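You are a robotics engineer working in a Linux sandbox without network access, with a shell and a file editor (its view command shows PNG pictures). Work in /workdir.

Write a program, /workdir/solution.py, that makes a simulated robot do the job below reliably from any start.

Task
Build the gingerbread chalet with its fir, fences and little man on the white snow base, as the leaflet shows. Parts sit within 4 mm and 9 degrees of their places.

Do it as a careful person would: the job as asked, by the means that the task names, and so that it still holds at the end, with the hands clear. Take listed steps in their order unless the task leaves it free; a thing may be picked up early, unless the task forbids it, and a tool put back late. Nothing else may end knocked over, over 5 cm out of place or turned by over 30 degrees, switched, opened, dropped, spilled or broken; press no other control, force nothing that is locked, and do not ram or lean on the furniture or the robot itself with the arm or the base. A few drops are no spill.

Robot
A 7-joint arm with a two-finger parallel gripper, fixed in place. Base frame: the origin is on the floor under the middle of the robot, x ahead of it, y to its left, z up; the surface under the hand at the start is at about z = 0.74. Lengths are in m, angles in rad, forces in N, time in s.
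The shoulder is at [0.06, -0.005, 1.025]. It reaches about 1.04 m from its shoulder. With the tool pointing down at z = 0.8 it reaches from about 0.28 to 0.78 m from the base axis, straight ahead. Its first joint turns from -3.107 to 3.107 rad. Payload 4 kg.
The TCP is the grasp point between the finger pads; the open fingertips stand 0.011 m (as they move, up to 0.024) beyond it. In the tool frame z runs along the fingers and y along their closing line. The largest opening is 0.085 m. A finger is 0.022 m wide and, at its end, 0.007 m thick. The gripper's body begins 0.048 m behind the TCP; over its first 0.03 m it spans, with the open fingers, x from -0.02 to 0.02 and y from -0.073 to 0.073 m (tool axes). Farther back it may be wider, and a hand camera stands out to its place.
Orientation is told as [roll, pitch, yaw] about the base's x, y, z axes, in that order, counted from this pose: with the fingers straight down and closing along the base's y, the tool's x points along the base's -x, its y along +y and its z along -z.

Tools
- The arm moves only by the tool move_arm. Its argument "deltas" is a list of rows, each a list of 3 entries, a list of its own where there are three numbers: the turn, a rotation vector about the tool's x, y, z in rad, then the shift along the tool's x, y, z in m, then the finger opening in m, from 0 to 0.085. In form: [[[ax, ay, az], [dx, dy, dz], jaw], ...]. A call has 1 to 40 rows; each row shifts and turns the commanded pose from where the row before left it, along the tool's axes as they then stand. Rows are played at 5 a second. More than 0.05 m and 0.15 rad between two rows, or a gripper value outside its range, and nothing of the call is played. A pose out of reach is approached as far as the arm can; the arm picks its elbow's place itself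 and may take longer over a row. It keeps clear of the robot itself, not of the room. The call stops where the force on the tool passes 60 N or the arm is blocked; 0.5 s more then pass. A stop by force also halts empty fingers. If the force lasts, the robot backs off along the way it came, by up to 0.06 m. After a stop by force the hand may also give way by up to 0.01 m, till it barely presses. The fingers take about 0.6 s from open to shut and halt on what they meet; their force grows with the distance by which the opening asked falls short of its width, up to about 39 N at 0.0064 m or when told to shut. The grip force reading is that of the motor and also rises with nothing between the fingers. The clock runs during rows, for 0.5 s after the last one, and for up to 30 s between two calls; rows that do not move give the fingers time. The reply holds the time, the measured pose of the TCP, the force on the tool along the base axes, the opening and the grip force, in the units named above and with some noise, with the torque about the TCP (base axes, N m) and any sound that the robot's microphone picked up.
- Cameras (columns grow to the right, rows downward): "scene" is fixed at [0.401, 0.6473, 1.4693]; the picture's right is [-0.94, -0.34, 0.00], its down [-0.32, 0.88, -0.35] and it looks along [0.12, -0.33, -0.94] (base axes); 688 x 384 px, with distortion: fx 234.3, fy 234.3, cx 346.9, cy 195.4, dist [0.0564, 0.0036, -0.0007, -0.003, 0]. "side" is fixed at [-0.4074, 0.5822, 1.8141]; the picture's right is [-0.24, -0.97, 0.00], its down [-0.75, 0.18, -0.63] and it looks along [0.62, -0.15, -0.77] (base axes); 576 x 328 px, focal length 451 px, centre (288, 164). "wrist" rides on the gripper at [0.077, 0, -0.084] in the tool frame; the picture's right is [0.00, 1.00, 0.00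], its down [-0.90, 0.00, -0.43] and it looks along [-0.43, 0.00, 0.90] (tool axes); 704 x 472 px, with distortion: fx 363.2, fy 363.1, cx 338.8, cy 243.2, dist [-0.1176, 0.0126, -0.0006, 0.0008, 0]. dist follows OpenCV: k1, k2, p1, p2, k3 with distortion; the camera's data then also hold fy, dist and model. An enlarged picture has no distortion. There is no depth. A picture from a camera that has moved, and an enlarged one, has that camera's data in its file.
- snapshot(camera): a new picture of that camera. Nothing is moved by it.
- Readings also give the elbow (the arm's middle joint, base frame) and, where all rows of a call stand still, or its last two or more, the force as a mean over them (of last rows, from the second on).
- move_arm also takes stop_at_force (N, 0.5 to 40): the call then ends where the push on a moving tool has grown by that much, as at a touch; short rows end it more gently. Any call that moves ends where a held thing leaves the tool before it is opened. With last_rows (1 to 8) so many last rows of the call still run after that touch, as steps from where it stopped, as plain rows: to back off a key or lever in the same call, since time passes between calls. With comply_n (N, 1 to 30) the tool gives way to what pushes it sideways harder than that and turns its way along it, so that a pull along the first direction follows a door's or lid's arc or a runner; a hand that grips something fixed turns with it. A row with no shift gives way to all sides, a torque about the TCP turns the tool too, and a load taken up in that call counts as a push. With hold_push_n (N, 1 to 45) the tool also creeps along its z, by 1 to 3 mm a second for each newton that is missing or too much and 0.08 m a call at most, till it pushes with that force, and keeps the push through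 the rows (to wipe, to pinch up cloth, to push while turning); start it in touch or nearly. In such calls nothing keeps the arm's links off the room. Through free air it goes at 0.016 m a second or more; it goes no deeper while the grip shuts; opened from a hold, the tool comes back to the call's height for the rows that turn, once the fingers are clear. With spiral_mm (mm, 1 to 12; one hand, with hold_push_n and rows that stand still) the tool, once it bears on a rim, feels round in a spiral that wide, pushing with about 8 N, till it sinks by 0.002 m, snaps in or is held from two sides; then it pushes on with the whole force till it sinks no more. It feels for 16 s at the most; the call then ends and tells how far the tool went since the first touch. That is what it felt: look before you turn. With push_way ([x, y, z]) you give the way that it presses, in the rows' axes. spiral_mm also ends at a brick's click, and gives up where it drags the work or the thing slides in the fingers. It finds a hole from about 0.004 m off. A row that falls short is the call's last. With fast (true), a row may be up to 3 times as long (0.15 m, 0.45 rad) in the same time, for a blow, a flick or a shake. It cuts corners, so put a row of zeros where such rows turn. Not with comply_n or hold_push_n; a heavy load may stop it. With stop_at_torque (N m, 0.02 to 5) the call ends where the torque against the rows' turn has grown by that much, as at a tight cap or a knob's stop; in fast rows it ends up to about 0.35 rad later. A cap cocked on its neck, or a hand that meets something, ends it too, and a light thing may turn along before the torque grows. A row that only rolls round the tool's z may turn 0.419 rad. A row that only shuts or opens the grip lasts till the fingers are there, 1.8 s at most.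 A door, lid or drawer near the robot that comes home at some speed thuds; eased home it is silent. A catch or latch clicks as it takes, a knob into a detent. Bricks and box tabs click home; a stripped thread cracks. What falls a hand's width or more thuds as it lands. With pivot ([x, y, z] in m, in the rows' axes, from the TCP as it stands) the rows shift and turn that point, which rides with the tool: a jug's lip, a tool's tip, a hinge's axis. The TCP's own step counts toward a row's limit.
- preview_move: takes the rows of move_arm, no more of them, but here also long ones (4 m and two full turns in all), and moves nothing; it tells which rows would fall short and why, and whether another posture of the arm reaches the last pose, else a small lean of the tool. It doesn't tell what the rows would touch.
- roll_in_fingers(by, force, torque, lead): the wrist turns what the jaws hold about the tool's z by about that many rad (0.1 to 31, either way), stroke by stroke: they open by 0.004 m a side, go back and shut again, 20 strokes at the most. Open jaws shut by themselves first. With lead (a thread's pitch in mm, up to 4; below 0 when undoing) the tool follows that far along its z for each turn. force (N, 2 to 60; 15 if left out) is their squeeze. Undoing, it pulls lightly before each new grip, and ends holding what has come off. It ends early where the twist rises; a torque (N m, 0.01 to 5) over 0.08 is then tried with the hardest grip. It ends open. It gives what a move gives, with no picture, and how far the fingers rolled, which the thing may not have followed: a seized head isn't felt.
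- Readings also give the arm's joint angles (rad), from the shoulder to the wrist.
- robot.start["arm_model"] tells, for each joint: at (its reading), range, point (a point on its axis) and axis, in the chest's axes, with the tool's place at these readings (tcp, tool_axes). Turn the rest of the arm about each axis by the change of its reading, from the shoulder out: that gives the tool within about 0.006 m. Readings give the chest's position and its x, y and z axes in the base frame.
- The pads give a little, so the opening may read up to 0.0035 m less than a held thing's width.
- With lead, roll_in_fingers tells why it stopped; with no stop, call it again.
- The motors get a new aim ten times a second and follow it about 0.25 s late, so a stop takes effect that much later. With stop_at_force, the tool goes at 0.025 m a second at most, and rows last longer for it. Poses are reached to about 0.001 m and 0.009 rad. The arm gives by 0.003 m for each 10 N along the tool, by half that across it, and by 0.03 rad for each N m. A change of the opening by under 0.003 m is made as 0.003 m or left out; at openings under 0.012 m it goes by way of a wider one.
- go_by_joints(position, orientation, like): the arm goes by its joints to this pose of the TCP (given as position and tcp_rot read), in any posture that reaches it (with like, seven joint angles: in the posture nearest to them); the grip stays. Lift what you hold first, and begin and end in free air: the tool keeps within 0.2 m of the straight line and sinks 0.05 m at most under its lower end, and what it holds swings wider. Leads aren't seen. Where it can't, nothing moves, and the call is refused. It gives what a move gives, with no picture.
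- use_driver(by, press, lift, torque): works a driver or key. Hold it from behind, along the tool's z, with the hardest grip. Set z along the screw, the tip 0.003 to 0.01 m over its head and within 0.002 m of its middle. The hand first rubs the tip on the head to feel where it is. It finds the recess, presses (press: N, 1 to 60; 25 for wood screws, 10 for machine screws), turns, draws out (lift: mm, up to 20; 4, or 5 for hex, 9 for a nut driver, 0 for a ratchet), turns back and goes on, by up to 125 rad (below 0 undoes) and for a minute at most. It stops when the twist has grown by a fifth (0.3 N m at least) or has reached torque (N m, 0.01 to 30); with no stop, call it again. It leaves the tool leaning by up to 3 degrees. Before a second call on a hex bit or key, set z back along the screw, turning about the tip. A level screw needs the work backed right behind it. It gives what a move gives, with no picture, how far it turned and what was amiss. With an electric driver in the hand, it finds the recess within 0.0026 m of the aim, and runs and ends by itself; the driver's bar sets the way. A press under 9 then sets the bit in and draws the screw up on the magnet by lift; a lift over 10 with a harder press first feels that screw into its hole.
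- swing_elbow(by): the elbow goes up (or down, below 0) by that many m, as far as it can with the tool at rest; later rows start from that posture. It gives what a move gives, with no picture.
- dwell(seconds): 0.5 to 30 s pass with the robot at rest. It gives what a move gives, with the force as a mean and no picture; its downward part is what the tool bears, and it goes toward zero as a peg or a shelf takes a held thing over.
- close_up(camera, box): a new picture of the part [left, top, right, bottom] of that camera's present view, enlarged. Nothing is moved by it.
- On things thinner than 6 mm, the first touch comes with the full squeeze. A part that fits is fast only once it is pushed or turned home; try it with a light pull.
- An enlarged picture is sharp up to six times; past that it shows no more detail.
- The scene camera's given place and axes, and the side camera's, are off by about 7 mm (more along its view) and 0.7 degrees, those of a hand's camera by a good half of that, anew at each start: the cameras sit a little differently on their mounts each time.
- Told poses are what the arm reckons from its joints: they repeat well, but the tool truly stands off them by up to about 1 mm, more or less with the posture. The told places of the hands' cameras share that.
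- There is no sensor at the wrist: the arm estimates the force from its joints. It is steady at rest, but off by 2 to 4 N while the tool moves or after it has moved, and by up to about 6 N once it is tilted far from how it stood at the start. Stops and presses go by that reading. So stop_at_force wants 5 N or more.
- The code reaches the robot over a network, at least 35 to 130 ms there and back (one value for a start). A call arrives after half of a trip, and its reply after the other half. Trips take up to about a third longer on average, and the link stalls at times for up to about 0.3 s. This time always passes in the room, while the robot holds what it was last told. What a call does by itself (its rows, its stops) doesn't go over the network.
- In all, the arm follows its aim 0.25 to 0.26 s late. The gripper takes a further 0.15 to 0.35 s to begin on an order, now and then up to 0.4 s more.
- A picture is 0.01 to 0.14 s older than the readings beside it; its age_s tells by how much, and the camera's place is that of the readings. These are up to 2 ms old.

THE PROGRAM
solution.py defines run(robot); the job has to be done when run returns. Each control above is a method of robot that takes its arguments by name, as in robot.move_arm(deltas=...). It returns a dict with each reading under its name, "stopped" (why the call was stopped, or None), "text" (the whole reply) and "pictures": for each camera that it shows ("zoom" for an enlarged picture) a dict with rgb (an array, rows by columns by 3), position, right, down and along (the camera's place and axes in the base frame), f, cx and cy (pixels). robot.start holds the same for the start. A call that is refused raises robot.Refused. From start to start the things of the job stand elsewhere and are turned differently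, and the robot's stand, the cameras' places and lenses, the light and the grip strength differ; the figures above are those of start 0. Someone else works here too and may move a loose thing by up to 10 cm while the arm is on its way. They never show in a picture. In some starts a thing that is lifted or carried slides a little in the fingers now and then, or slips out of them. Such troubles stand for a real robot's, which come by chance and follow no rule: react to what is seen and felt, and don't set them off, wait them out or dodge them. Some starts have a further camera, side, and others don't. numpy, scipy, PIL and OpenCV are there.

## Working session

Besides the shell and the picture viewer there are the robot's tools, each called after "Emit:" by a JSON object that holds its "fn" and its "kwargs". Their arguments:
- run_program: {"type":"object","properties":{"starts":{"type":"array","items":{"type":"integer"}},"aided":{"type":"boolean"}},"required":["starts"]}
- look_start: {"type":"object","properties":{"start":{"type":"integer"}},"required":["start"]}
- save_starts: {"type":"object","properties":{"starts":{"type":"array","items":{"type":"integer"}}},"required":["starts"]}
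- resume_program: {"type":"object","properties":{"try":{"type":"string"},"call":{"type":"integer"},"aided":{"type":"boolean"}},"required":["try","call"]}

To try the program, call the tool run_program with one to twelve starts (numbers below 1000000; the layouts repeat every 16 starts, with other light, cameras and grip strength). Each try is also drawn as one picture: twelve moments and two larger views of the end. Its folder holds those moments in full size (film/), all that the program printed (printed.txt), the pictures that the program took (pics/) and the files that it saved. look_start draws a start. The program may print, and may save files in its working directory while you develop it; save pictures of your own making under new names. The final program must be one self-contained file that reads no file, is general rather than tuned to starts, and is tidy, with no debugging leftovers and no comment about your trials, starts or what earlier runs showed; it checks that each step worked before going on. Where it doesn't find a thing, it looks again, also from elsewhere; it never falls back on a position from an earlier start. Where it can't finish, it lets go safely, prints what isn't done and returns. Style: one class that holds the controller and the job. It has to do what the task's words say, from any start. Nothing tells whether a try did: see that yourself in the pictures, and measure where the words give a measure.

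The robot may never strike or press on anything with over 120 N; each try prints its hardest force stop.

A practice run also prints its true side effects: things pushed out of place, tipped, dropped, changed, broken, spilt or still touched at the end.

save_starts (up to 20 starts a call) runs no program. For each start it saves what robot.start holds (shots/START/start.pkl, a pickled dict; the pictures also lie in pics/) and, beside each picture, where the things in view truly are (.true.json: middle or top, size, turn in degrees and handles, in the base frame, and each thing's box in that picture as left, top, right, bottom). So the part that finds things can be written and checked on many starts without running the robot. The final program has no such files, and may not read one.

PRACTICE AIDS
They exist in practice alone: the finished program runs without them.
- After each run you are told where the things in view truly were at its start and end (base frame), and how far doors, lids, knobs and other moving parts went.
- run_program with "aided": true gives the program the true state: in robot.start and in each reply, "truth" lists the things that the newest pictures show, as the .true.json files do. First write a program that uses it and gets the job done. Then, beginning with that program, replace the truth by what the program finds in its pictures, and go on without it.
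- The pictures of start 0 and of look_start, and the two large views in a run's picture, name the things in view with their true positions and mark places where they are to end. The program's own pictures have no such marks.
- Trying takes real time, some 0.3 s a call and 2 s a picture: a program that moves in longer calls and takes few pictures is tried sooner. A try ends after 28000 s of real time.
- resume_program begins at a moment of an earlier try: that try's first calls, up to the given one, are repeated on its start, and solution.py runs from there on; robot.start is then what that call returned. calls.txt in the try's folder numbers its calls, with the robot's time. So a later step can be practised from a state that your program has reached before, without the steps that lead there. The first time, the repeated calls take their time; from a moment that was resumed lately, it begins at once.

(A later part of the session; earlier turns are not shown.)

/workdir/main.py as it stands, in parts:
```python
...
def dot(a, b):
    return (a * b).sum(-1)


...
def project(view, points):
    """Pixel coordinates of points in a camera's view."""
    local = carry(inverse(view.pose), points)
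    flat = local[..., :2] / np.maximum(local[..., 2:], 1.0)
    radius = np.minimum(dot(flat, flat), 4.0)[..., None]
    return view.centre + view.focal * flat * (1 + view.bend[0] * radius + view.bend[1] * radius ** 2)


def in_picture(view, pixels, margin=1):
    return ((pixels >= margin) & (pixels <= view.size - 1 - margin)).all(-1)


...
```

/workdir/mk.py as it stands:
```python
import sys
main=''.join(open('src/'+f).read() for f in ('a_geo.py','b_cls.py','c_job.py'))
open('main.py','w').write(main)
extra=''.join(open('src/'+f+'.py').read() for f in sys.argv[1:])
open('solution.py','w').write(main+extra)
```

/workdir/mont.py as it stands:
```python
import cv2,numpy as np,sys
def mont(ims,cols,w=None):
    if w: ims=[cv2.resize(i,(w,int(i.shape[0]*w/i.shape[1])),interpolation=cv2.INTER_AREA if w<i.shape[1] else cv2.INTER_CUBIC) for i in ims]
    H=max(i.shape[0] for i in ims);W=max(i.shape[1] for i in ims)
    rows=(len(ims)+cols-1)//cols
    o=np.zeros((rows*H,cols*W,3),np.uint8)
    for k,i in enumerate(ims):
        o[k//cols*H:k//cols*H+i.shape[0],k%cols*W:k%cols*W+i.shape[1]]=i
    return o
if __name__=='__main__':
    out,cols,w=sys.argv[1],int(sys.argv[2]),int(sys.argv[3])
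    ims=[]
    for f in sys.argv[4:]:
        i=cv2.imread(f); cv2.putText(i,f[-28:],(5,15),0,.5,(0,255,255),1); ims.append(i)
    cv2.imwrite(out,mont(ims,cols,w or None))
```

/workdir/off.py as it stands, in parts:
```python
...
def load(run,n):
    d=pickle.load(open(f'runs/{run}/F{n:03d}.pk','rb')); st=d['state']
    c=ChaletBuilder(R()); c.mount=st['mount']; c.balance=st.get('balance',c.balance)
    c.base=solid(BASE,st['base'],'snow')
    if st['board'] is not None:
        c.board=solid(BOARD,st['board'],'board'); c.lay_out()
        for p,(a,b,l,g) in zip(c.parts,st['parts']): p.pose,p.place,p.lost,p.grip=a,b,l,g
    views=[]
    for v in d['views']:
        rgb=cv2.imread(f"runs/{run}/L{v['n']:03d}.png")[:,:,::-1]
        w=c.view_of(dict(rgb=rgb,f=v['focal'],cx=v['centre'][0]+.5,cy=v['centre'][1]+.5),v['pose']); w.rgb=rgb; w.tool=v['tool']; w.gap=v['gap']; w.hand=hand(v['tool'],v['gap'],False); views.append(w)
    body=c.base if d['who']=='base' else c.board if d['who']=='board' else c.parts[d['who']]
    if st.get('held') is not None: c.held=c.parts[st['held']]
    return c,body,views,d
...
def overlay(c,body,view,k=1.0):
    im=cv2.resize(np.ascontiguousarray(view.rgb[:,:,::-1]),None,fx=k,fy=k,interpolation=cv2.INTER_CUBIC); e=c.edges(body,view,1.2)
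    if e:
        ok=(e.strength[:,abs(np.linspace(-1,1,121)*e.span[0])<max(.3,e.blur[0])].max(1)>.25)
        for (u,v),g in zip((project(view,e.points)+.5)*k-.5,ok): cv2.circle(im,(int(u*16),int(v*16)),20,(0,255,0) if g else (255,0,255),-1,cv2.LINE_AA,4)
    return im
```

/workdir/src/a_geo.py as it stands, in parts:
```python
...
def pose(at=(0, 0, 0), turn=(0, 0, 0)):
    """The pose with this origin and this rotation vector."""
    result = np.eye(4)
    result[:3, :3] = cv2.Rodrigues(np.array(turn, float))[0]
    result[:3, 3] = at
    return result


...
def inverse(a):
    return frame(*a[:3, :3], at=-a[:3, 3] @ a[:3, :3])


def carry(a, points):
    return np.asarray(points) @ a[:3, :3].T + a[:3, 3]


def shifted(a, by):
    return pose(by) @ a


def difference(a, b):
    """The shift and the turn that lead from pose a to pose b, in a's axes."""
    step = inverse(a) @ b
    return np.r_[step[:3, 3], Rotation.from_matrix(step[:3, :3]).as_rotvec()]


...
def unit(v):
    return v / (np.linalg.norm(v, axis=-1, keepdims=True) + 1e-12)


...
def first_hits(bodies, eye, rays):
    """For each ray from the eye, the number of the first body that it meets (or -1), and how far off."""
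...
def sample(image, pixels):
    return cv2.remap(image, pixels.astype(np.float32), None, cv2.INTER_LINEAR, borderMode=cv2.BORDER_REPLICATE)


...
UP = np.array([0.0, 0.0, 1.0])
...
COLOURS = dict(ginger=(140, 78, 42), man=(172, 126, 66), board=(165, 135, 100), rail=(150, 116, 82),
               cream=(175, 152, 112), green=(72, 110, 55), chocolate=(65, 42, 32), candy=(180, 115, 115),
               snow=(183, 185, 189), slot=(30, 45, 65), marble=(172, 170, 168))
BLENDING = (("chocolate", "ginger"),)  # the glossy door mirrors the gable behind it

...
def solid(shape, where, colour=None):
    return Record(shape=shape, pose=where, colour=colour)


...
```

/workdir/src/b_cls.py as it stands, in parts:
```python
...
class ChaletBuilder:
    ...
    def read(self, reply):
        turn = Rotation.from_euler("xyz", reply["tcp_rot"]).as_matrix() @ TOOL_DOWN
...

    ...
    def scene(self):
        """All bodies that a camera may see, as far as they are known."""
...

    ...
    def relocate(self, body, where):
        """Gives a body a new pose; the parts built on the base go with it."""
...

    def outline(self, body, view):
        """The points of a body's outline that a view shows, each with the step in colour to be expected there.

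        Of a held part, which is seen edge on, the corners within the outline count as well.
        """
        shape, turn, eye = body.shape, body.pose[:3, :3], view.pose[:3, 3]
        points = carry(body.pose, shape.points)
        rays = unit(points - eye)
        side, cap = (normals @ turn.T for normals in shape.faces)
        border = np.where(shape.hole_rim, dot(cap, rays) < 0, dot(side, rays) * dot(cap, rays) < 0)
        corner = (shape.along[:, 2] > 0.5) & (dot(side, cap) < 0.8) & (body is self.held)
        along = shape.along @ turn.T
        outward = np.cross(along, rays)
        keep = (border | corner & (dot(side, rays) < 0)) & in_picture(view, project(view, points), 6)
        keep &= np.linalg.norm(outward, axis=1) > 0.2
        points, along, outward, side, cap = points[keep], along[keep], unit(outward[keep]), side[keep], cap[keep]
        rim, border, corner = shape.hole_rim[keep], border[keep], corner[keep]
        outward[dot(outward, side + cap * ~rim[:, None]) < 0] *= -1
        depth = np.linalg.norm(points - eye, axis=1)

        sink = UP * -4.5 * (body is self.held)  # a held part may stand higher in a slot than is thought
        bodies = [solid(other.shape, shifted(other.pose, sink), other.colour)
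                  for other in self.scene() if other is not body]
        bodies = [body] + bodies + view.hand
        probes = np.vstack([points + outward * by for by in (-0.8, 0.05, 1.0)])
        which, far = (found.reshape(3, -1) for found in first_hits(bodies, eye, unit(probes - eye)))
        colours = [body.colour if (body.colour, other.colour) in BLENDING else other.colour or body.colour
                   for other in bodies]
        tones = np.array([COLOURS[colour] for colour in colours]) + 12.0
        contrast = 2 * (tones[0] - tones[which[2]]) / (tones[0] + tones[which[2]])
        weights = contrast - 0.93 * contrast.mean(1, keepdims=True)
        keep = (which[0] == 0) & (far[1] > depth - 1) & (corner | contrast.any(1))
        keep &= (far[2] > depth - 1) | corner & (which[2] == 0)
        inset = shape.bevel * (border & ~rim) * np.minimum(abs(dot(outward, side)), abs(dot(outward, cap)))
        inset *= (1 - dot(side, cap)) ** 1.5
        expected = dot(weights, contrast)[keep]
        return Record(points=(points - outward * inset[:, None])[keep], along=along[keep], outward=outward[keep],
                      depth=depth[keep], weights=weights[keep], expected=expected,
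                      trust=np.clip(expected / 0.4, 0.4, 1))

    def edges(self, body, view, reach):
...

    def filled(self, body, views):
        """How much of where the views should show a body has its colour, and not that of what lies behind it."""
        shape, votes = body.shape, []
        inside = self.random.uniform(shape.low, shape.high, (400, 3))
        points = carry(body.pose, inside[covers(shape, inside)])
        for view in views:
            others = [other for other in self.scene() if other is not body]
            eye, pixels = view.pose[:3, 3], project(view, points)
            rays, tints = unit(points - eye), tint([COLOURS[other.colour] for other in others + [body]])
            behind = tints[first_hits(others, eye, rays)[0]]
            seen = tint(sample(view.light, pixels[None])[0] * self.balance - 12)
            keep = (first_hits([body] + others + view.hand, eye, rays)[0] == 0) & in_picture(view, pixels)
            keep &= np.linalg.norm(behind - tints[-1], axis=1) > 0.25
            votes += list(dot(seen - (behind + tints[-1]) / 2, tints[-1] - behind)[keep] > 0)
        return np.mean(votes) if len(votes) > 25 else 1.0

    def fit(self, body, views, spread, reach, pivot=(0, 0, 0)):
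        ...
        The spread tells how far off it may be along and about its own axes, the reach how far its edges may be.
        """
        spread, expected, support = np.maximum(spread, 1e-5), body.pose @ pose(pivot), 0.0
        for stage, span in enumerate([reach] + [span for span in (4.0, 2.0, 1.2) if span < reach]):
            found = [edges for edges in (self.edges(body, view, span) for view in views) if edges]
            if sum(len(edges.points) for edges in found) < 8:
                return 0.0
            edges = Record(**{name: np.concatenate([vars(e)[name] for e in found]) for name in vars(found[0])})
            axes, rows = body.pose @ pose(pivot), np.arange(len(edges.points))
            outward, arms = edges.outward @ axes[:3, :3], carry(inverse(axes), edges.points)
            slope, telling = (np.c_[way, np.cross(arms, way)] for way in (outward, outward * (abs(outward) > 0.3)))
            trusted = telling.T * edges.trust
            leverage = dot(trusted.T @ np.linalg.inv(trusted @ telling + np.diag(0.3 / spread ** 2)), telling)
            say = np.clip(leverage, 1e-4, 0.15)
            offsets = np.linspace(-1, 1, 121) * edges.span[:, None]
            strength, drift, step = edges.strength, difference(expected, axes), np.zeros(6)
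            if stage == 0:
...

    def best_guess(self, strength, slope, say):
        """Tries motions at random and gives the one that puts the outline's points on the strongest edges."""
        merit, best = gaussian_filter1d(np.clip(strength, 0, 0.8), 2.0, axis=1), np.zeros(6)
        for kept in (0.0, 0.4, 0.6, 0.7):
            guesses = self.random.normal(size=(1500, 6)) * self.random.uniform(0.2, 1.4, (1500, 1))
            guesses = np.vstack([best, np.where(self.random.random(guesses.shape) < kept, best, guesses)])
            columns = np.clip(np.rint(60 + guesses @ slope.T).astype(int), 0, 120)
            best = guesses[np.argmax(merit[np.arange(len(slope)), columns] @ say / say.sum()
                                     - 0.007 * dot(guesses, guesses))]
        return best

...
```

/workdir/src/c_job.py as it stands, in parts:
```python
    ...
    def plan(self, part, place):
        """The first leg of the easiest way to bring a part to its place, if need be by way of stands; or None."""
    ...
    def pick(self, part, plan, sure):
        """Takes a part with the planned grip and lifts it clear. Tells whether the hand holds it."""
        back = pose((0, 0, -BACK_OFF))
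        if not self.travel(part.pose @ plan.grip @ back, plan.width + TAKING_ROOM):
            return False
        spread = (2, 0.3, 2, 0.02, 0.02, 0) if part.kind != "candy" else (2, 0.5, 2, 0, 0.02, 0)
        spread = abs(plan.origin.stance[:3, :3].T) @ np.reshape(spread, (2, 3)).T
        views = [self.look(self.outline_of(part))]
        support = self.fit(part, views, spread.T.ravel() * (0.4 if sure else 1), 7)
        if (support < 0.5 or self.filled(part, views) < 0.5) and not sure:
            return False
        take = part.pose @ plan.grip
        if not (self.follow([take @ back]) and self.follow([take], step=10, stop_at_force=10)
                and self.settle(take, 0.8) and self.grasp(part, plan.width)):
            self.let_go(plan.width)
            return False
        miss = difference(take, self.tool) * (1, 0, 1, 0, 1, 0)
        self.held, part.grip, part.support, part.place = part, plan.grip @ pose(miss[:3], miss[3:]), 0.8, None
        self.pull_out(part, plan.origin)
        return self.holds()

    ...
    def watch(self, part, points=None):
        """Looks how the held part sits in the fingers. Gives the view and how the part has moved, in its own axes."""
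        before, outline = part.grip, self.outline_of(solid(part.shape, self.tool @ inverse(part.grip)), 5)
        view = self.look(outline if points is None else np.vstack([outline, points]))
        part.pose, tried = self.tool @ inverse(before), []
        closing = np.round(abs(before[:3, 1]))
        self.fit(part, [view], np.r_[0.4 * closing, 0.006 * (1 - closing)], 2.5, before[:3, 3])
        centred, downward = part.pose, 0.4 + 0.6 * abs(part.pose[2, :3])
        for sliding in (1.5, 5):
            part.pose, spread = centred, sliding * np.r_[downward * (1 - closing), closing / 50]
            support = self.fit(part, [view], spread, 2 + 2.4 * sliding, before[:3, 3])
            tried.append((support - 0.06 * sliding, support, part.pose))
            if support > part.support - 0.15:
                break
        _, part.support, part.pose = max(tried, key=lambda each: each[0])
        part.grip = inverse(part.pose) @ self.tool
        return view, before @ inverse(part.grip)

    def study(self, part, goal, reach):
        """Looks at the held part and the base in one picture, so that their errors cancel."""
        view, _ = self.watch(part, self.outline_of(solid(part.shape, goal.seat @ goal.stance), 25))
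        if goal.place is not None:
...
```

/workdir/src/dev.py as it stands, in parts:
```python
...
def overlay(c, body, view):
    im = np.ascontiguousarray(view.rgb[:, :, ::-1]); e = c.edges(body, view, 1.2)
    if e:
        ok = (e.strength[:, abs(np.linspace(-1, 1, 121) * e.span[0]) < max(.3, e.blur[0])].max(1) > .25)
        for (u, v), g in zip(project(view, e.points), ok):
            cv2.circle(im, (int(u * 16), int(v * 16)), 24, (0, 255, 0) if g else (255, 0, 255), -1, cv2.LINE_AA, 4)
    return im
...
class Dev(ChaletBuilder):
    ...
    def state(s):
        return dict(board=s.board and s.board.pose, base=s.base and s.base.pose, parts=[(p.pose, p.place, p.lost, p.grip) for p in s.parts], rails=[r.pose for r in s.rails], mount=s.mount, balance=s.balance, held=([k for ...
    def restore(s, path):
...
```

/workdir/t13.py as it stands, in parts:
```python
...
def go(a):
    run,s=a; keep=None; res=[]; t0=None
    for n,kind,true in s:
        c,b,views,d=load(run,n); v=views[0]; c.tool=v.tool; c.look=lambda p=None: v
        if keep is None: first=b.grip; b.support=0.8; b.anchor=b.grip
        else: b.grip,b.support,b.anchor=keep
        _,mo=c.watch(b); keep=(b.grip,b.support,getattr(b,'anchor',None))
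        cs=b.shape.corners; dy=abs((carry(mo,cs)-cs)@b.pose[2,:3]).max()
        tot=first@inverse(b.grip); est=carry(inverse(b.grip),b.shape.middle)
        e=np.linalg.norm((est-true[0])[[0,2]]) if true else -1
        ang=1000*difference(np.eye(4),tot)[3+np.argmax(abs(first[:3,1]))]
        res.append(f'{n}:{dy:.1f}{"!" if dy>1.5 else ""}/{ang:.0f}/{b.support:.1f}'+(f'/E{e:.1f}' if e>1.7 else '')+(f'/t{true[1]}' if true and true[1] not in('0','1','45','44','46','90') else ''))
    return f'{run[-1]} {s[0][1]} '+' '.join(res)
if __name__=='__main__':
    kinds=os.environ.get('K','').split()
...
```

```bash
cd /workdir; awk '$1>=117 && $1<=850' runs/026_start3/log.txt | grep -vE "filled|TRUE held|base [01]|settle|\* [01]" | cut -c1-170 | head -120
```

```text
  117    TRUE new gingerbread gable [610 347 819] -129.0 0
  117 fit20 L[15] gable 0.76/126 [2.89 1.29 -0.55][-3 4 20]
  123 fit21 L[15, 16] gable 0.84/261 [0.76 -0.16 0.57][-10 -4 7]
  123 fit22 L[15, 16] gable 0.84/261 [0.77 -0.15 0.59][-10 -4 7]
  123 FIND c82 gable True 0.11 [0.76 -0.16 0.57][-10 -4 7]
  123 BRING c82 gable True
  123 PICK c82 gable [1 87 0] [-0.17 -0.98 0.00] [0.98 -0.17 0.00] cost 0.24 True real 110
  131 fit23 L[17] gable 0.43/152 [0.96 -0.02 -0.24][-3 2 -0]
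  131 PICK -> False
  142 fit24 L[18] gable 0.87/146 [2.18 -0.43 -0.59][3 2 1]
  154 fit25 L[18, 19] gable 0.82/293 [2.10 -0.23 -0.47][3 2 1]
  154 fit26 L[18, 19] gable 0.82/293 [2.12 -0.23 -0.48][3 2 1]
  154 FIND c97 gable True 0.52 [2.10 -0.23 -0.47][3 2 1]
  154 PICK c97 gable [1 87 0] [-0.17 -0.98 0.00] [0.98 -0.17 0.00] cost 0.24 True real 132
  161 fit27 L[20] gable 0.42/154 [-0.00 0.00 -0.83][2 2 -0]
  208  grasp False 9.6/2.9 10.0/1.0 10.0/0.8
  211 PICK -> False
  222 fit28 L[21] gable 0.86/147 [0.68 -0.15 -0.40][-1 3 -3]
  222 FIND c151 gable True 0.24 [0.68 -0.15 -0.40][-1 3 -3]
  222 PICK c151 gable [1 87 0] [-0.17 -0.98 0.00] [0.98 -0.17 0.00] cost 0.24 True real 207
  234 fit29 L[22] gable 0.38/154 [-0.00 0.00 -0.28][-2 -0 -0]
  271  grasp True 10.0/0.6 9.6/4.0
  273 PICK -> True
  273 PUT c190 gable True
  284  watch [0.26 0.84 0.20][-4 -0 5] F [0.7 -0.3 -1.6] 9.6/3.6
  285  watch [-0.02 0.10 0.04][-1 0 0] F [-0.7 -0.9 -0.3] 9.6/3.6
  285  THREAD c197 12.0
  295  watch [-1.82 -1.15 0.25][-4 0 -24] F [-0.6 -0.9 -1.5] 9.6/4.5
  295  went_in False [-2.42 7.44 -0.21][-5 2 -27]
  296  watch [0.03 0.04 -0.03][-1 1 -0] F [-0.1 0.0 -2.0] 9.6/3.7
  305  watch [3.09 0.54 -0.31][1 2 32] F [0.6 -1.7 -1.4] 9.6/3.9
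  305  went_in False [2.44 9.68 -0.48][-1 0 33]
  307  watch [0.00 0.11 0.10][3 -3 -1] F [1.2 -0.7 -1.7] 9.6/3.2
  317  watch [-0.95 0.20 0.04][1 -2 -11] F [-0.6 -1.1 0.0] 9.6/3.9
  317  went_in True [-1.14 8.37 -0.18][-1 2 -14]
  317  THREAD -> True
  318  watch [-0.61 -0.05 -0.03][0 -0 -7] F [1.8 -0.5 1.0] 9.6/3.8
  318  went_in True [-0.38 1.11 0.09][-4 -0 -9]
  318 PUT -> True
  327    TRUE new gingerbread gable [548 397 819] 52.0 0
  327 fit53 L[31] gable 0.92/132 [-1.33 -0.79 1.15][-11 8 -3]
  327 FIND c225 gable True 0.38 [-1.33 -0.79 1.15][-11 8 -3]
  327 BRING c225 gable True
  327 PICK c225 wall [0 53 0] [0.00 -1.00 0.00] [-1.00 0.00 0.00] cost 0.01 True real 335
  334 fit54 L[32] wall 0.70/131 [1.10 0.02 -0.54][13 1 0]
  382  grasp False 9.6/2.8 10.0/1.4 10.0/1.3 10.0/0.8
  384 PICK -> False
  391 fit55 L[33] wall 0.80/98 [1.68 -0.00 -0.02][5 6 -3]
  391 FIND c280 wall True 0.44 [1.68 -0.00 -0.02][5 6 -3]
  391 PICK c280 wall [0 53 0] [0.00 -1.00 0.00] [-1.00 0.00 0.00] cost 0.01 True real 410
  398 fit56 L[34] wall 0.79/129 [-0.01 -0.00 -0.26][6 -5 0]
  446  grasp False 9.6/2.5 10.0/1.2 10.0/1.0 10.0/0.9
  449 PICK -> False
  455 fit57 L[35] wall 0.79/95 [0.16 -0.34 -0.51][0 -2 1]
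  455 FIND c334 wall True 0.16 [0.16 -0.34 -0.51][0 -2 1]
  455 PICK c334 wall [0 53 0] [0.00 -1.00 0.00] [-1.00 0.00 0.00] cost 0.01 True real 479
  462 fit58 L[36] wall 0.87/132 [-0.10 -0.01 -0.14][7 -4 0]
  506  grasp True 10.0/0.5 10.0/0.5 9.6/3.7
  507 PICK -> True
  507 PUT c379 wall True
  522  watch [-0.87 0.42 0.25][-0 -0 -18] F [0.5 -0.2 -0.1] 9.6/3.4
  523  watch [0.00 -0.04 0.02][0 -1 -1] F [0.9 -1.3 -0.8] 9.6/4.4
  523  THREAD c387 88
  529  watch [0.12 -0.04 -0.01][0 -0 1] F [0.4 -1.1 0.1] 9.6/3.9
  529  went_in True [-0.15 84.77 0.34][1 -3 1]
  529  THREAD -> True
  529  THREAD c394 72
  532  watch [0.03 0.00 -0.01][-0 0 -0] F [-0.7 -1.2 -0.3] 9.6/3.3
  532  went_in True [-0.06 69.27 0.27][1 -2 1]
  532  THREAD -> True
  532  THREAD c397 12.0
  541  watch [0.64 1.40 0.00][0 -1 9] F [0.0 -0.4 -2.1] 9.6/3.4
  541  went_in False [1.18 10.47 -0.52][-3 -3 8]
  542  watch [-0.02 -0.09 -0.18][-1 4 -0] F [0.2 -0.4 -1.6] 9.6/4.0
  548  watch [-0.30 -0.57 0.10][-0 1 -4] F [-0.5 -2.1 -0.6] 9.6/3.9
  548  went_in True [-0.78 7.57 -0.21][-5 2 -4]
  548  THREAD -> True
  549  watch [-0.81 -0.90 0.11][0 -0 -14] F [0.0 -1.1 -0.6] 9.6/3.4
  549  went_in True [-0.50 -0.23 0.04][4 1 -16]
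  549 PUT -> True
  560    TRUE new gingerbread wall [604 404 795] 141.0 0
  560 fit79 L[45] wall 0.66/31 [-0.00 0.00 -0.67][-3 -4 0]
  560 FIND c416 wall True 0.19 [-0.00 0.00 -0.67][-3 -4 0]
  560 BRING c416 wall True
  560 PICK c416 wall [0 53 0] [0.00 -1.00 0.00] [-1.00 0.00 0.00] cost 0.01 True real 598
  569 fit80 L[46] wall 0.74/133 [1.18 0.02 -0.74][17 -1 0]
  615  grasp False 10.0/0.8 10.0/0.7
  617 PICK -> False
  624 fit81 L[47] wall 0.75/98 [1.12 -0.22 0.24][2 10 -11]
  624 FIND c470 wall True 0.37 [1.12 -0.22 0.24][2 10 -11]
  624 PICK c470 wall [0 53 0] [0.00 -1.00 0.00] [-1.00 0.00 0.00] cost 0.01 True real 668
  631 fit82 L[48] wall 0.61/133 [-0.37 -0.01 0.34][-1 -6 0]
  677  grasp False
  680 PICK -> False
  687 fit83 L[49] wall 0.86/98 [0.58 -0.41 0.01][3 0 5]
  687 FIND c524 wall True 0.15 [0.58 -0.41 0.01][3 0 5]
  687 PICK c524 wall [0 53 0] [0.00 -1.00 0.00] [-1.00 0.00 0.00] cost 0.01 True real 736
  694 fit84 L[50] wall 0.79/132 [-0.18 -0.01 0.31][-3 -5 0]
  743  grasp False 10.0/1.4 10.0/1.1 10.0/0.6
  745 PICK -> False
  752 fit85 L[51] wall 0.78/94 [0.18 -0.25 0.22][-2 1 1]
  752 FIND c578 wall True 0.08 [0.18 -0.25 0.22][-2 1 1]
  752 PICK c578 wall [0 53 0] [0.00 -1.00 0.00] [-1.00 0.00 0.00] cost 0.01 True real 801
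  760 fit86 L[52] wall 0.84/132 [0.01 -0.00 0.41][-2 -3 0]
  807  grasp True 10.0/0.6 10.0/1.9 9.6/3.9
  808 PICK -> True
  808 PUT c625 wall True
  823  watch [-0.49 0.44 0.35][1 1 -9] F [0.5 -1.7 0.1] 9.6/3.9
  824  watch [-0.20 0.18 0.03][2 -1 -2] F [1.8 -1.5 -0.3] 9.6/3.5
  824  THREAD c633 88
  827  watch [0.12 -0.06 0.05][0 -1 2] F [0.1 -1.8 -0.4] 9.6/3.5
  827  went_in True [0.81 84.67 0.50][-0 -3 1]
  827  THREAD -> True
  827  THREAD c636 72
  830  watch [-0.12 0.07 0.04][-0 -1 -1] F [0.7 0.0 -1.7] 9.6/3.7
  830  went_in True [-0.24 69.14 -0.02][-2 -4 -1]
  830  THREAD -> True
  830  THREAD c639 12.0
  838  watch [-0.13 0.29 0.13][0 -2 -4] F [0.3 -1.0 -1.6] 9.6/4.1
  838  went_in True [0.70 8.43 -0.27][-2 -4 -4]
```

```bash
cd /workdir; python3 - <<'E'
s=open('src/b_cls.py').read()
s=s.replace("""        keep = (border | corner & (dot(side, rays) < 0)) & in_picture(view, project(view, points), 6)
""","""        crease = corner & (dot(side, cap) < 0.3) & (dot(side, rays) < 0)
        keep = (border | crease) & in_picture(view, project(view, points), 6)
""")
open('src/b_cls.py','w').write(s)
E
python3 mk.py dev; export OMP_NUM_THREADS=1; K="gable fence man lower_fir" python3 t13.py 026_start1 026_start2 026_start3
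```

```text
1 gable 10:0.3/-5/0.6 14:1.8!/26/0.6 18:0.5/18/0.7 20:0.7/10/0.9
1 gable 24:0.2/-3/0.7 28:0.3/0/0.8 31:0.2/2/0.8 33:0.9/15/0.9
1 lower_fir 143:0.4/-1/0.8 146:0.2/-3/0.8 149:0.1/-7/0.9 151:0.1/-8/0.9
1 fence 173:0.3/6/0.8 176:0.3/20/0.9 179:0.4/23/0.5/t2 182:0.3/20/0.8
1 fence 186:0.6/-16/0.9 189:0.1/-30/1.0 192:0.8/-24/0.5/t4 195:0.0/-25/0.7/t4
1 man 199:0.4/-3/0.9 202:0.2/1/0.9 205:0.4/3/0.5 208:0.3/10/0.7
2 gable 10:1.1/15/0.6 14:0.2/16/0.9 17:0.4/22/0.9 19:2.1!/51/1.0/E1.8 21:2.6!/19/1.0/t3 25:0.5/21/1.0/t2 28:1.6!/-6/1.0/t4 30:0.2/-8/1.0/t4 33:0.5/-15/1.0 35:0.3/-14/0.9
2 gable 40:1.1/10/0.9 43:0.1/10/1.0 46:0.6/8/1.0 48:2.1!/37/0.9 50:2.8!/-1/0.9/t2 54:0.4/3/0.9/t2 57:2.6!/28/0.9/E1.8 60:2.7!/-8/0.9 64:1.3/-35/0.7/t4 66:0.1/-35/0.7/t4 69:0.7/-21/0.8 71:0.6/-25/0.8
2 lower_fir 177:0.8/13/0.7 180:0.1/12/0.6 183:0.2/12/0.7 185:0.1/12/0.7
2 fence 206:0.6/-1/0.8 209:0.1/12/0.9 212:0.0/17/0.5 215:0.2/22/0.8
2 fence 219:0.4/4/0.8 222:0.2/19/0.9 225:0.5/-12/0.6 228:0.2/-3/0.8
2 man 232:0.5/5/1.0 235:0.1/5/0.9 238:0.3/6/0.7 241:1.0/-15/1.0
3 gable 10:1.3/8/1.0 13:0.1/8/0.9 16:0.7/13/1.0 18:0.6/22/1.0
3 gable 30:0.3/-3/0.9 33:0.2/-5/0.9 36:0.5/-4/0.5 39:0.2/-2/0.8 43:1.0/14/0.9/t3 45:0.0/14/0.9/t3 48:0.4/11/0.5 51:0.3/6/0.8
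3 lower_fir 183:1.1/12/0.7 186:0.9/4/0.7 189:0.6/13/0.7 191:0.6/22/0.8
3 fence 211:0.5/5/0.9 214:0.2/20/0.9 217:0.1/22/0.5 220:0.2/25/0.8
3 fence 224:0.3/-6/0.7 227:0.1/7/0.9 230:0.1/14/0.5 233:0.3/14/0.8
3 man 237:0.3/1/0.6 241:0.3/3/0.9 244:0.4/2/0.5 247:0.6/-20/0.9
```

```bash
cd /workdir; python3 - <<'E'
s=open('src/b_cls.py').read()
old=s[s.index("    def outline(self, body, view):"):s.index("    def filled(self, body, views):")]
new='''    def outline(self, body, view):
        """The points of a body's outline that a view shows, each with the step in colour to be expected there.

        Of a held part, which is seen edge on, the corners within the outline count as well.
        """
        shape, turn, eye, held = body.shape, body.pose[:3, :3], view.pose[:3, 3], body is self.held
        points = carry(body.pose, shape.points)
        rays = unit(points - eye)
        side, cap = (normals @ turn.T for normals in shape.faces)
        border = np.where(shape.hole_rim, dot(cap, rays) < 0, dot(side, rays) * dot(cap, rays) < 0)
        corner = (shape.along[:, 2] > 0.5) & (dot(side, cap) < 0.8) & held
        crease = corner & (dot(side, cap) < CREASE) & (dot(side, rays) < 0)
        along = shape.along @ turn.T
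        outward = np.cross(along, rays)
        index = np.flatnonzero((border | crease) & in_picture(view, project(view, points), 6)
                               & (np.linalg.norm(outward, axis=1) > 0.2))
        points, along, outward, side, cap, rim, border, corner = (
            each[index] for each in (points, along, unit(outward), side, cap, shape.hole_rim, border, corner))
        outward[dot(outward, side + cap * ~rim[:, None]) < 0] *= -1
        depth = np.linalg.norm(points - eye, axis=1)

        sink = UP * -4.5 * held  # a held part may stand higher in a slot than is thought
        bodies = [solid(other.shape, shifted(other.pose, sink), other.colour)
                  for other in self.scene() if other is not body]
        bodies = [body] + bodies + view.hand
        probes = np.vstack([points + outward * by for by in (-0.8, 0.05, 1.0)])
        which, far = (found.reshape(3, -1) for found in first_hits(bodies, eye, unit(probes - eye)))
        colours = [body.colour if (body.colour, other.colour) in BLENDING else other.colour or body.colour
                   for other in bodies]
        tones = np.array([COLOURS[colour] for colour in colours]) + 12.0
        contrast = 2 * (tones[0] - tones[which[2]]) / (tones[0] + tones[which[2]])
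        weights = contrast - 0.93 * contrast.mean(1, keepdims=True)
        keep = (which[0] == 0) & (far[1] > depth - 1) & (corner | contrast.any(1))
        keep &= (far[2] > depth - 1) | corner & (which[2] == 0)
        inset = np.minimum(abs(dot(outward, side)), abs(dot(outward, cap))) * abs(1 - dot(side, cap)) ** 1.5
        inset = shape.bevel * (border & ~rim) * inset - (body.trim[index] if held else 0)
        expected = dot(weights, contrast)[keep]
        return Record(index=index[keep], points=(points - outward * inset[:, None])[keep], along=along[keep],
                      outward=outward[keep], depth=depth[keep], weights=weights[keep], expected=expected,
                      trust=np.clip(expected / 0.4, 0.4, 1))

    def edges(self, body, view, reach):
        """A body's outline in a view, and how well the picture's edges beside each of its points suit it."""
        edges = self.outline(body, view)
        if not len(edges.points):
            return None
        blur = max(1.2 * np.median(edges.depth) / view.focal, reach / 14, 0.12)
        offsets, pitch = np.linspace(-reach - 3 * blur, reach + 3 * blur, 121, retstep=True)
        line = edges.points[:, None] + offsets[:, None] * edges.outward[:, None]
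        light = sum(sample(view.light, project(view, line + by * edges.along[:, None])) for by in (-0.6, 0, 0.6))
        width = blur / pitch
        sides = np.clip(np.arange(121) + np.rint([[-2.5 * width], [2.5 * width]]).astype(int), 0, 120)
        level = gaussian_filter1d(light, width / 2, axis=1)[:, sides].mean(1)
        change = -2.9 * width * gaussian_filter1d(light, width, axis=1, order=1) / level
        plain = np.linalg.norm(change - 0.6 * change.mean(2, keepdims=True), axis=2) / 0.17
        expected = np.maximum(edges.expected, 0.03)[:, None]
        edges.strength = strength = np.where(expected > 0.03, dot(change, edges.weights[:, None]) / expected, plain)
        before, after = np.roll(strength, 1, 1), np.roll(strength, -1, 1)
        peaks = (strength > 0.25) & (strength >= before) & (strength > after)
        bend = np.where(peaks, 2 * strength - before - after, 1.0)
        edges.offsets = offsets + peaks * (after - before) / (2 * bend) * pitch
        edges.peaks = peaks * np.minimum(strength / 0.6, 1)
        edges.pitch, edges.blur = np.full((len(line), 1), pitch), np.full((len(line), 1), blur)
        return edges

    @staticmethod
    def nearest_edges(edges, expected, slack):
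        """For each point of an outline, the offset and the merit of the edge that suits an expected offset best."""
        merit = edges.peaks * np.exp(-0.5 * ((edges.offsets - expected) / slack) ** 2)
        best = np.arange(len(merit)), merit.argmax(1)
        return edges.offsets[best], merit[best]

'''
s=s.replace(old,new)
old=s[s.index("            axes, rows = body.pose @ pose(pivot)"):s.index("    def best_guess(")]
new='''            axes = body.pose @ pose(pivot)
            outward, arms = edges.outward @ axes[:3, :3], carry(inverse(axes), edges.points)
            slope, telling = (np.c_[way, np.cross(arms, way)] for way in (outward, outward * (abs(outward) > 0.3)))
            trusted = telling.T * edges.trust
            leverage = dot(trusted.T @ np.linalg.inv(trusted @ telling + np.diag(0.3 / spread ** 2)), telling)
            say = np.clip(leverage, 1e-4, 0.15)
            drift, step = difference(expected, axes), np.zeros(6)
            if stage == 0:
                step = spread * self.best_guess(edges.strength, slope * spread / edges.pitch, say)
            for slack in np.geomspace(span / 4, max(span / 10, 0.15), 6):
                slack = np.maximum(slack, 0.7 * edges.blur)
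                offsets, merit = self.nearest_edges(edges, (slope @ step)[:, None], slack)
                weighted = trusted * merit / (2 * slack[:, 0]) ** 2
                step = np.linalg.solve(weighted @ slope + np.diag(spread ** -2.0),
                                       weighted @ offsets - drift / spread ** 2)
            self.relocate(body, axes @ pose(step[:3], step[3:]) @ inverse(pose(pivot)))
            close = abs(edges.offsets - (slope @ step)[:, None]) < np.maximum(0.45, 1.2 * edges.blur)
            support = np.average((close * edges.peaks).any(1), weights=say)
        return support

'''
s=s.replace(old,new)
open('src/b_cls.py','w').write(s)
s=open('src/a_geo.py').read()
s=s.replace("BLENDING = ","CREASE = 0.8\nBLENDING = ")
open('src/a_geo.py','w').write(s)
s=open('src/c_job.py').read()
s=s.replace("""        self.held, part.grip, part.support, part.place = part, plan.grip @ pose(miss[:3], miss[3:]), 0.8, None
""","""        self.held, part.grip, part.support, part.place = part, plan.grip @ pose(miss[:3], miss[3:]), 0.8, None
        part.trim = np.zeros(len(part.shape.points))
""")
s=s.replace("""        part.grip = inverse(part.pose) @ self.tool
        return view""","""        part.grip = inverse(part.pose) @ self.tool
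        edges = self.edges(part, view, 1.2)
        if edges:  # the next view is compared with this one, so that flaws of the outline don't pass for a slide
            offsets, merit = self.nearest_edges(edges, 0.0, 0.5)
            part.trim[edges.index] = np.clip(part.trim[edges.index] + offsets * (merit > 0.1), -1, 1)
        return view""")
open('src/c_job.py','w').write(s)
for f in ('src/dev.py','off.py'):
    s=open(f).read()
    s=s.replace("abs(np.linspace(-1, 1, 121) * e.span[0]) < max(.3, e.blur[0])","abs(np.arange(-60, 61) * e.pitch[0, 0]) < max(.3, e.blur[0, 0])").replace("abs(np.linspace(-1,1,121)*e.span[0])<max(.3,e.blur[0])","abs(np.arange(-60,61)*e.pitch[0,0])<max(.3,e.blur[0,0])")
    s=s.replace("c.held=c.parts[st['held']]","c.held=c.parts[st['held']]; c.held.trim=st.get('trim',np.zeros(len(c.held.shape.points)))")
    s=s.replace("mount=s.mount, balance","mount=s.mount, **({'trim': s.held.trim.copy()} if s.held else {}), balance")
    open(f,'w').write(s)
s=open('t13.py').read()
s=s.replace("b.anchor=b.grip","b.trim=np.zeros(len(b.shape.points))").replace("b.grip,b.support,b.anchor=keep","b.grip,b.support,b.trim=keep").replace("getattr(b,'anchor',None)","b.trim")
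s=s.replace("if __name__","if os.environ.get('CR'): main.CREASE=float(os.environ['CR'])\nif __name__")
open('t13.py','w').write(s)
E
python3 mk.py dev; export OMP_NUM_THREADS=1; python3 t13.py 026_start1 026_start2 026_start3; echo;  CR=0.3 K="gable lower_fir" python3 t13.py 026_start1 026_start2 026_start3
```

```text
1 gable 10:0.4/-5/0.7 14:0.2/-3/0.6 18:0.9/-21/0.8 20:0.6/-11/0.8
1 gable 24:0.1/-2/0.6 28:0.2/0/0.9 31:0.4/4/0.9 33:0.5/-5/0.8
1 wall 37:1.1/20/0.7 40:0.1/19/0.6 43:1.2/23/0.9 45:1.4/21/0.9 47:0.2/26/0.9 49:0.0/26/1.0
1 wall 53:0.4/5/0.8 56:0.1/4/0.9 59:0.1/5/0.9 61:0.3/4/0.9 63:0.2/6/0.8 65:0.3/4/0.9
1 door 69:0.0/-0/0.0/E1.8 73:0.6/9/0.7 76:0.0/9/0.0/E1.8/t2 79:0.0/9/0.2/t2
1 roof 83:1.6!/-7/1.0/E1.8 87:0.0/-7/0.9 90:0.1/-6/1.0 92:0.3/-12/1.0
1 roof 96:0.1/-1/0.9 98:0.0/-1/1.0 100:0.1/-3/0.9/t89 102:0.0/-3/0.8
1 roof 106:1.5/-14/1.0/E1.8 108:0.0/-14/1.0 110:0.5/-23/1.0/t91 112:0.0/-23/1.0
1 roof 116:2.5!/-24/0.5/E1.8 120:0.0/-24/0.7/E2.5 123:1.0/-21/0.8/E1.8 125:0.1/-23/0.7
1 candy 130:0.2/-3/0.5 134:0.1/-2/0.6 137:0.0/-2/0.5
1 lower_fir 143:0.4/5/0.8 146:0.1/3/0.9 149:0.3/-0/1.0 151:0.0/1/0.9
1 upper_fir 157:0.5/5/1.0 160:0.0/4/1.0 163:0.0/5/0.9 165:0.2/8/1.0 167:0.1/7/1.0/E1.9 169:0.1/4/1.0
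1 fence 173:0.3/6/0.8 176:0.2/18/0.9 179:0.5/32/0.5/t2 182:0.1/23/0.9
1 fence 186:0.6/-16/0.9 189:0.1/-27/0.9 192:0.6/-29/0.4/t4 195:0.0/-28/0.6/t4
1 man 199:0.4/-2/0.9 202:0.1/3/1.0 205:0.2/3/0.7 208:0.3/12/0.7
2 gable 10:1.2/16/0.5 14:0.2/17/0.6 17:0.4/23/0.7 19:0.2/23/0.5 21:0.7/11/0.9/t3 25:0.4/14/1.0/t2 28:1.6!/-17/0.9/t4 30:0.0/-18/0.9/t4 33:0.2/-17/0.9 35:0.1/-18/0.8
2 gable 40:0.9/6/0.7 43:0.0/6/0.9 46:0.7/2/0.8 48:0.5/12/0.8 50:0.9/-6/0.7/t2 54:0.4/-1/0.8/t2 57:0.7/-6/0.9 60:0.3/-10/0.8 64:1.4/-38/0.6/t4 66:0.1/-39/0.7/t4 69:0.6/-26/0.7 71:0.2/-24/0.6
2 wall 78:0.8/-13/0.9 82:0.0/-13/0.9 85:0.0/-13/0.9 87:0.1/-12/1.0 89:0.4/-19/0.8 91:0.2/-22/1.0
2 wall 95:0.2/4/0.7 98:0.3/1/0.5 101:0.4/5/0.7 103:0.1/3/0.7 105:0.5/4/0.6 108:0.0/4/0.8
2 door 112:0.0/-0/0.0 116:0.3/4/0.4 119:0.0/4/0.0 122:0.0/4/0.5
2 roof 132:0.6/-3/1.0 135:0.0/-3/0.9 138:0.1/-5/0.9 140:0.5/-5/0.9
2 roof 144:3.4!/24/1.0 146:0.0/24/1.0 148:2.0!/43/0.9/t91 150:0.1/44/0.9/t91 152:1.3/43/0.9 154:0.1/43/0.9
2 roof 158:2.3!/-26/0.6 161:0.1/-25/0.6 164:2.0!/7/0.8 166:2.6!/26/0.8/E3.7
2 lower_fir 177:0.8/10/0.7 180:0.1/11/0.9 183:0.1/12/0.9 185:0.0/12/0.9
2 upper_fir 189:0.2/6/0.7 192:0.2/9/1.0 195:0.1/9/0.9 197:0.1/7/1.0 199:0.1/7/0.6 202:0.1/7/1.0
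2 fence 206:0.6/-1/0.8 209:0.1/10/0.9 212:0.3/15/0.5 215:0.0/17/0.7
2 fence 219:0.4/4/0.8 222:0.1/17/0.9 225:0.1/19/0.5 228:0.0/21/0.8
2 man 232:0.5/5/0.9 235:0.1/2/0.9 238:0.2/7/0.6 241:0.8/-16/0.9
3 gable 10:1.4/9/0.7 13:0.2/9/0.8 16:0.5/10/0.8 18:0.9/25/0.7
3 gable 30:0.4/-4/0.7 33:0.1/-3/0.8 36:0.7/0/0.8 39:0.2/4/0.7 43:1.2/20/0.8/t3 45:0.2/23/0.8/t3 48:0.5/24/0.5 51:0.4/17/0.7/E1.7
3 wall 59:1.0/-18/0.9 62:0.1/-17/0.9 65:0.0/-16/0.9 67:0.0/-16/1.0 69:0.5/-25/0.3 72:0.2/-22/0.6 75:0.2/-21/0.9 77:0.2/-15/0.8
3 wall 87:0.8/-9/0.9 90:0.1/-10/1.0 93:0.1/-9/1.0 95:0.0/-9/0.9 97:0.5/-22/0.6 99:0.0/-22/0.7
3 door 103:0.0/0/0.0 107:0.4/7/0.6 110:0.0/7/0.0 113:0.0/7/0.0/t2
3 roof 121:0.7/-5/0.8 125:0.1/-6/0.6 129:0.0/-7/0.9 131:0.0/-7/0.9
3 roof 141:0.6/-0/1.0 143:0.0/-0/1.0 145:0.2/1/1.0/t91 147:0.1/1/1.0/t91
3 roof 151:2.9!/24/0.6/E1.7 155:0.0/24/0.8/E1.9 158:0.1/24/0.5 160:0.0/24/0.7
3 candy 171:0.9/6/0.9 174:0.1/6/0.8 177:0.1/7/0.9
3 lower_fir 183:1.1/12/0.7 186:0.1/12/0.9 189:0.8/24/0.9 191:0.5/33/0.8
3 upper_fir 195:0.4/1/0.9 198:0.0/1/1.0 201:0.1/2/0.9 203:0.2/-4/1.0 205:0.2/-2/1.0 207:0.1/-3/0.9
3 fence 211:0.5/5/0.9 214:0.1/18/0.9 217:0.3/27/0.8 220:0.0/27/0.8
3 fence 224:0.3/-6/0.7 227:0.1/6/0.9 230:0.1/10/0.5 233:0.1/9/0.7
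3 man 237:0.2/-0/0.6 241:0.3/1/0.9 244:0.6/9/0.6 247:0.1/8/0.6

1 gable 10:0.3/-5/0.6 14:0.2/-2/0.6 18:0.6/-14/0.6 20:0.5/-6/1.0
1 gable 24:0.2/-3/0.7 28:0.2/-1/0.9 31:0.4/2/1.0 33:0.5/-7/0.9
1 lower_fir 143:0.4/-1/0.8 146:0.1/-2/1.0 149:0.3/-6/1.0 151:0.0/-5/0.9
2 gable 10:1.1/15/0.6 14:0.2/17/0.7 17:0.4/23/0.9 19:1.2/44/1.0 21:1.3/23/0.9/t3 25:0.4/27/1.0/t2 28:1.4/3/0.9/t4 30:0.1/4/0.9/t4 33:0.2/4/0.9 35:0.1/2/1.0
2 gable 40:1.1/10/0.9 43:0.1/10/1.0 46:0.7/7/0.9 48:0.5/15/1.0 50:1.0/-1/0.8/t2 54:0.4/4/0.9/t2 57:0.7/-1/1.0 60:0.2/-4/0.9 64:1.3/-32/0.8/t4 66:0.1/-31/0.8/t4 69:0.6/-18/1.0 71:1.0/1/1.0
2 lower_fir 177:0.8/13/0.7 180:0.1/15/0.8 183:0.1/14/0.9 185:0.0/14/0.9
3 gable 10:1.3/8/1.0 13:0.2/7/0.9 16:0.6/11/1.0 18:0.9/26/1.0
3 gable 30:0.3/-3/0.9 33:0.1/-4/0.9 36:0.9/8/0.5 39:0.2/12/0.8 43:1.1/27/0.8/t3 45:0.0/28/0.7/E1.8/t3 48:0.6/20/0.9 51:0.1/19/0.8/E1.9
3 lower_fir 183:1.1/12/0.7 186:0.1/13/0.9 189:0.7/23/0.9 191:0.5/32/0.8
```

```bash
cd /workdir; sed -i 's/crease = corner & (dot(side, cap) < CREASE) & (dot(side, rays) < 0)/crease = corner \& (dot(side, rays) < 0)/' src/b_cls.py; sed -i '/^CREASE = 0.8/d' src/a_geo.py; python3 mk.py dev; grep -A22 "fit158 " runs/026_start2/log.txt | cut -c1-130; python3 mont.py v/a.jpg 3 520 runs/026_start2/F15[89].jpg runs/026_start2/F16[1456].jpg
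```

```text
  717 fit158 L[79] roof* 0.48/166 [-0.26 -0.93 0.14][-4 -0 -7]
  717 fit159 L[79] roof* 0.68/166 [-0.11 0.00 -0.04][0 6 0]
  717  watch [-0.37 -0.93 0.10][-4 6 -7] F [-0.7 -1.0 0.8] 77.3/1.9
  717 fit160 L[79] base 0.89/110 [0.69 0.48 0.19][0 -0 -1]
  718    TRUE held off [-0.3 1.7 -1.1] in tool [-3.9 -0.7 14.6] -99.0 45
  718 fit161 L[80] roof* 0.62/129 [0.02 0.00 -0.02][1 0 1]
  718 fit162 L[80] roof* 0.73/129 [-0.05 0.00 0.02][0 1 0]
  718  watch [-0.02 0.00 -0.00][1 1 1] F [-1.9 -0.2 -0.5] 77.3/1.2
  718 fit163 L[80] base 1.00/107 [-0.03 -0.03 0.08][0 -0 -3]
  718  THREAD c454 11.5
  720  settle 0 [-0.3 -0.2 0.3] [2 -7 3] F [-1.6 -0.7 -1.0]
  721    TRUE held off [0.3 1.8 -0.2] in tool [-3.0 -0.8 14.2] -99.0 45
  721 fit164 L[81] roof* 0.63/109 [0.31 0.86 -0.12][3 -0 8]
  721 fit165 L[81] roof* 0.73/108 [-0.30 0.00 0.04][0 -1 -0]
  721  watch [0.00 0.86 -0.08][3 -1 8] F [-2.2 -0.3 -0.4] 76.9/1.3
  721  went_in True [0.26 7.83 -1.94][6 7 -6]
  721  THREAD -> True
  722    TRUE held off [0.2 0.9 -0.8] in tool [-3.6 -0.9 14.4] -99.0 45
  722 fit166 L[82] roof* 0.45/77 [0.03 0.57 -0.17][4 -0 1]
  722 fit167 L[82] roof* 0.54/76 [0.30 0.00 -0.68][0 -8 -0]
  722 fit168 L[82] roof* 0.51/66 [0.37 -0.00 -1.31][0 -18 -0]
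  722  watch [0.33 0.58 -0.86][4 -8 1] F [-1.3 0.6 0.5] 77.3/2.0
  722  went_in True [1.13 -0.09 -0.47][3 3 10]
```

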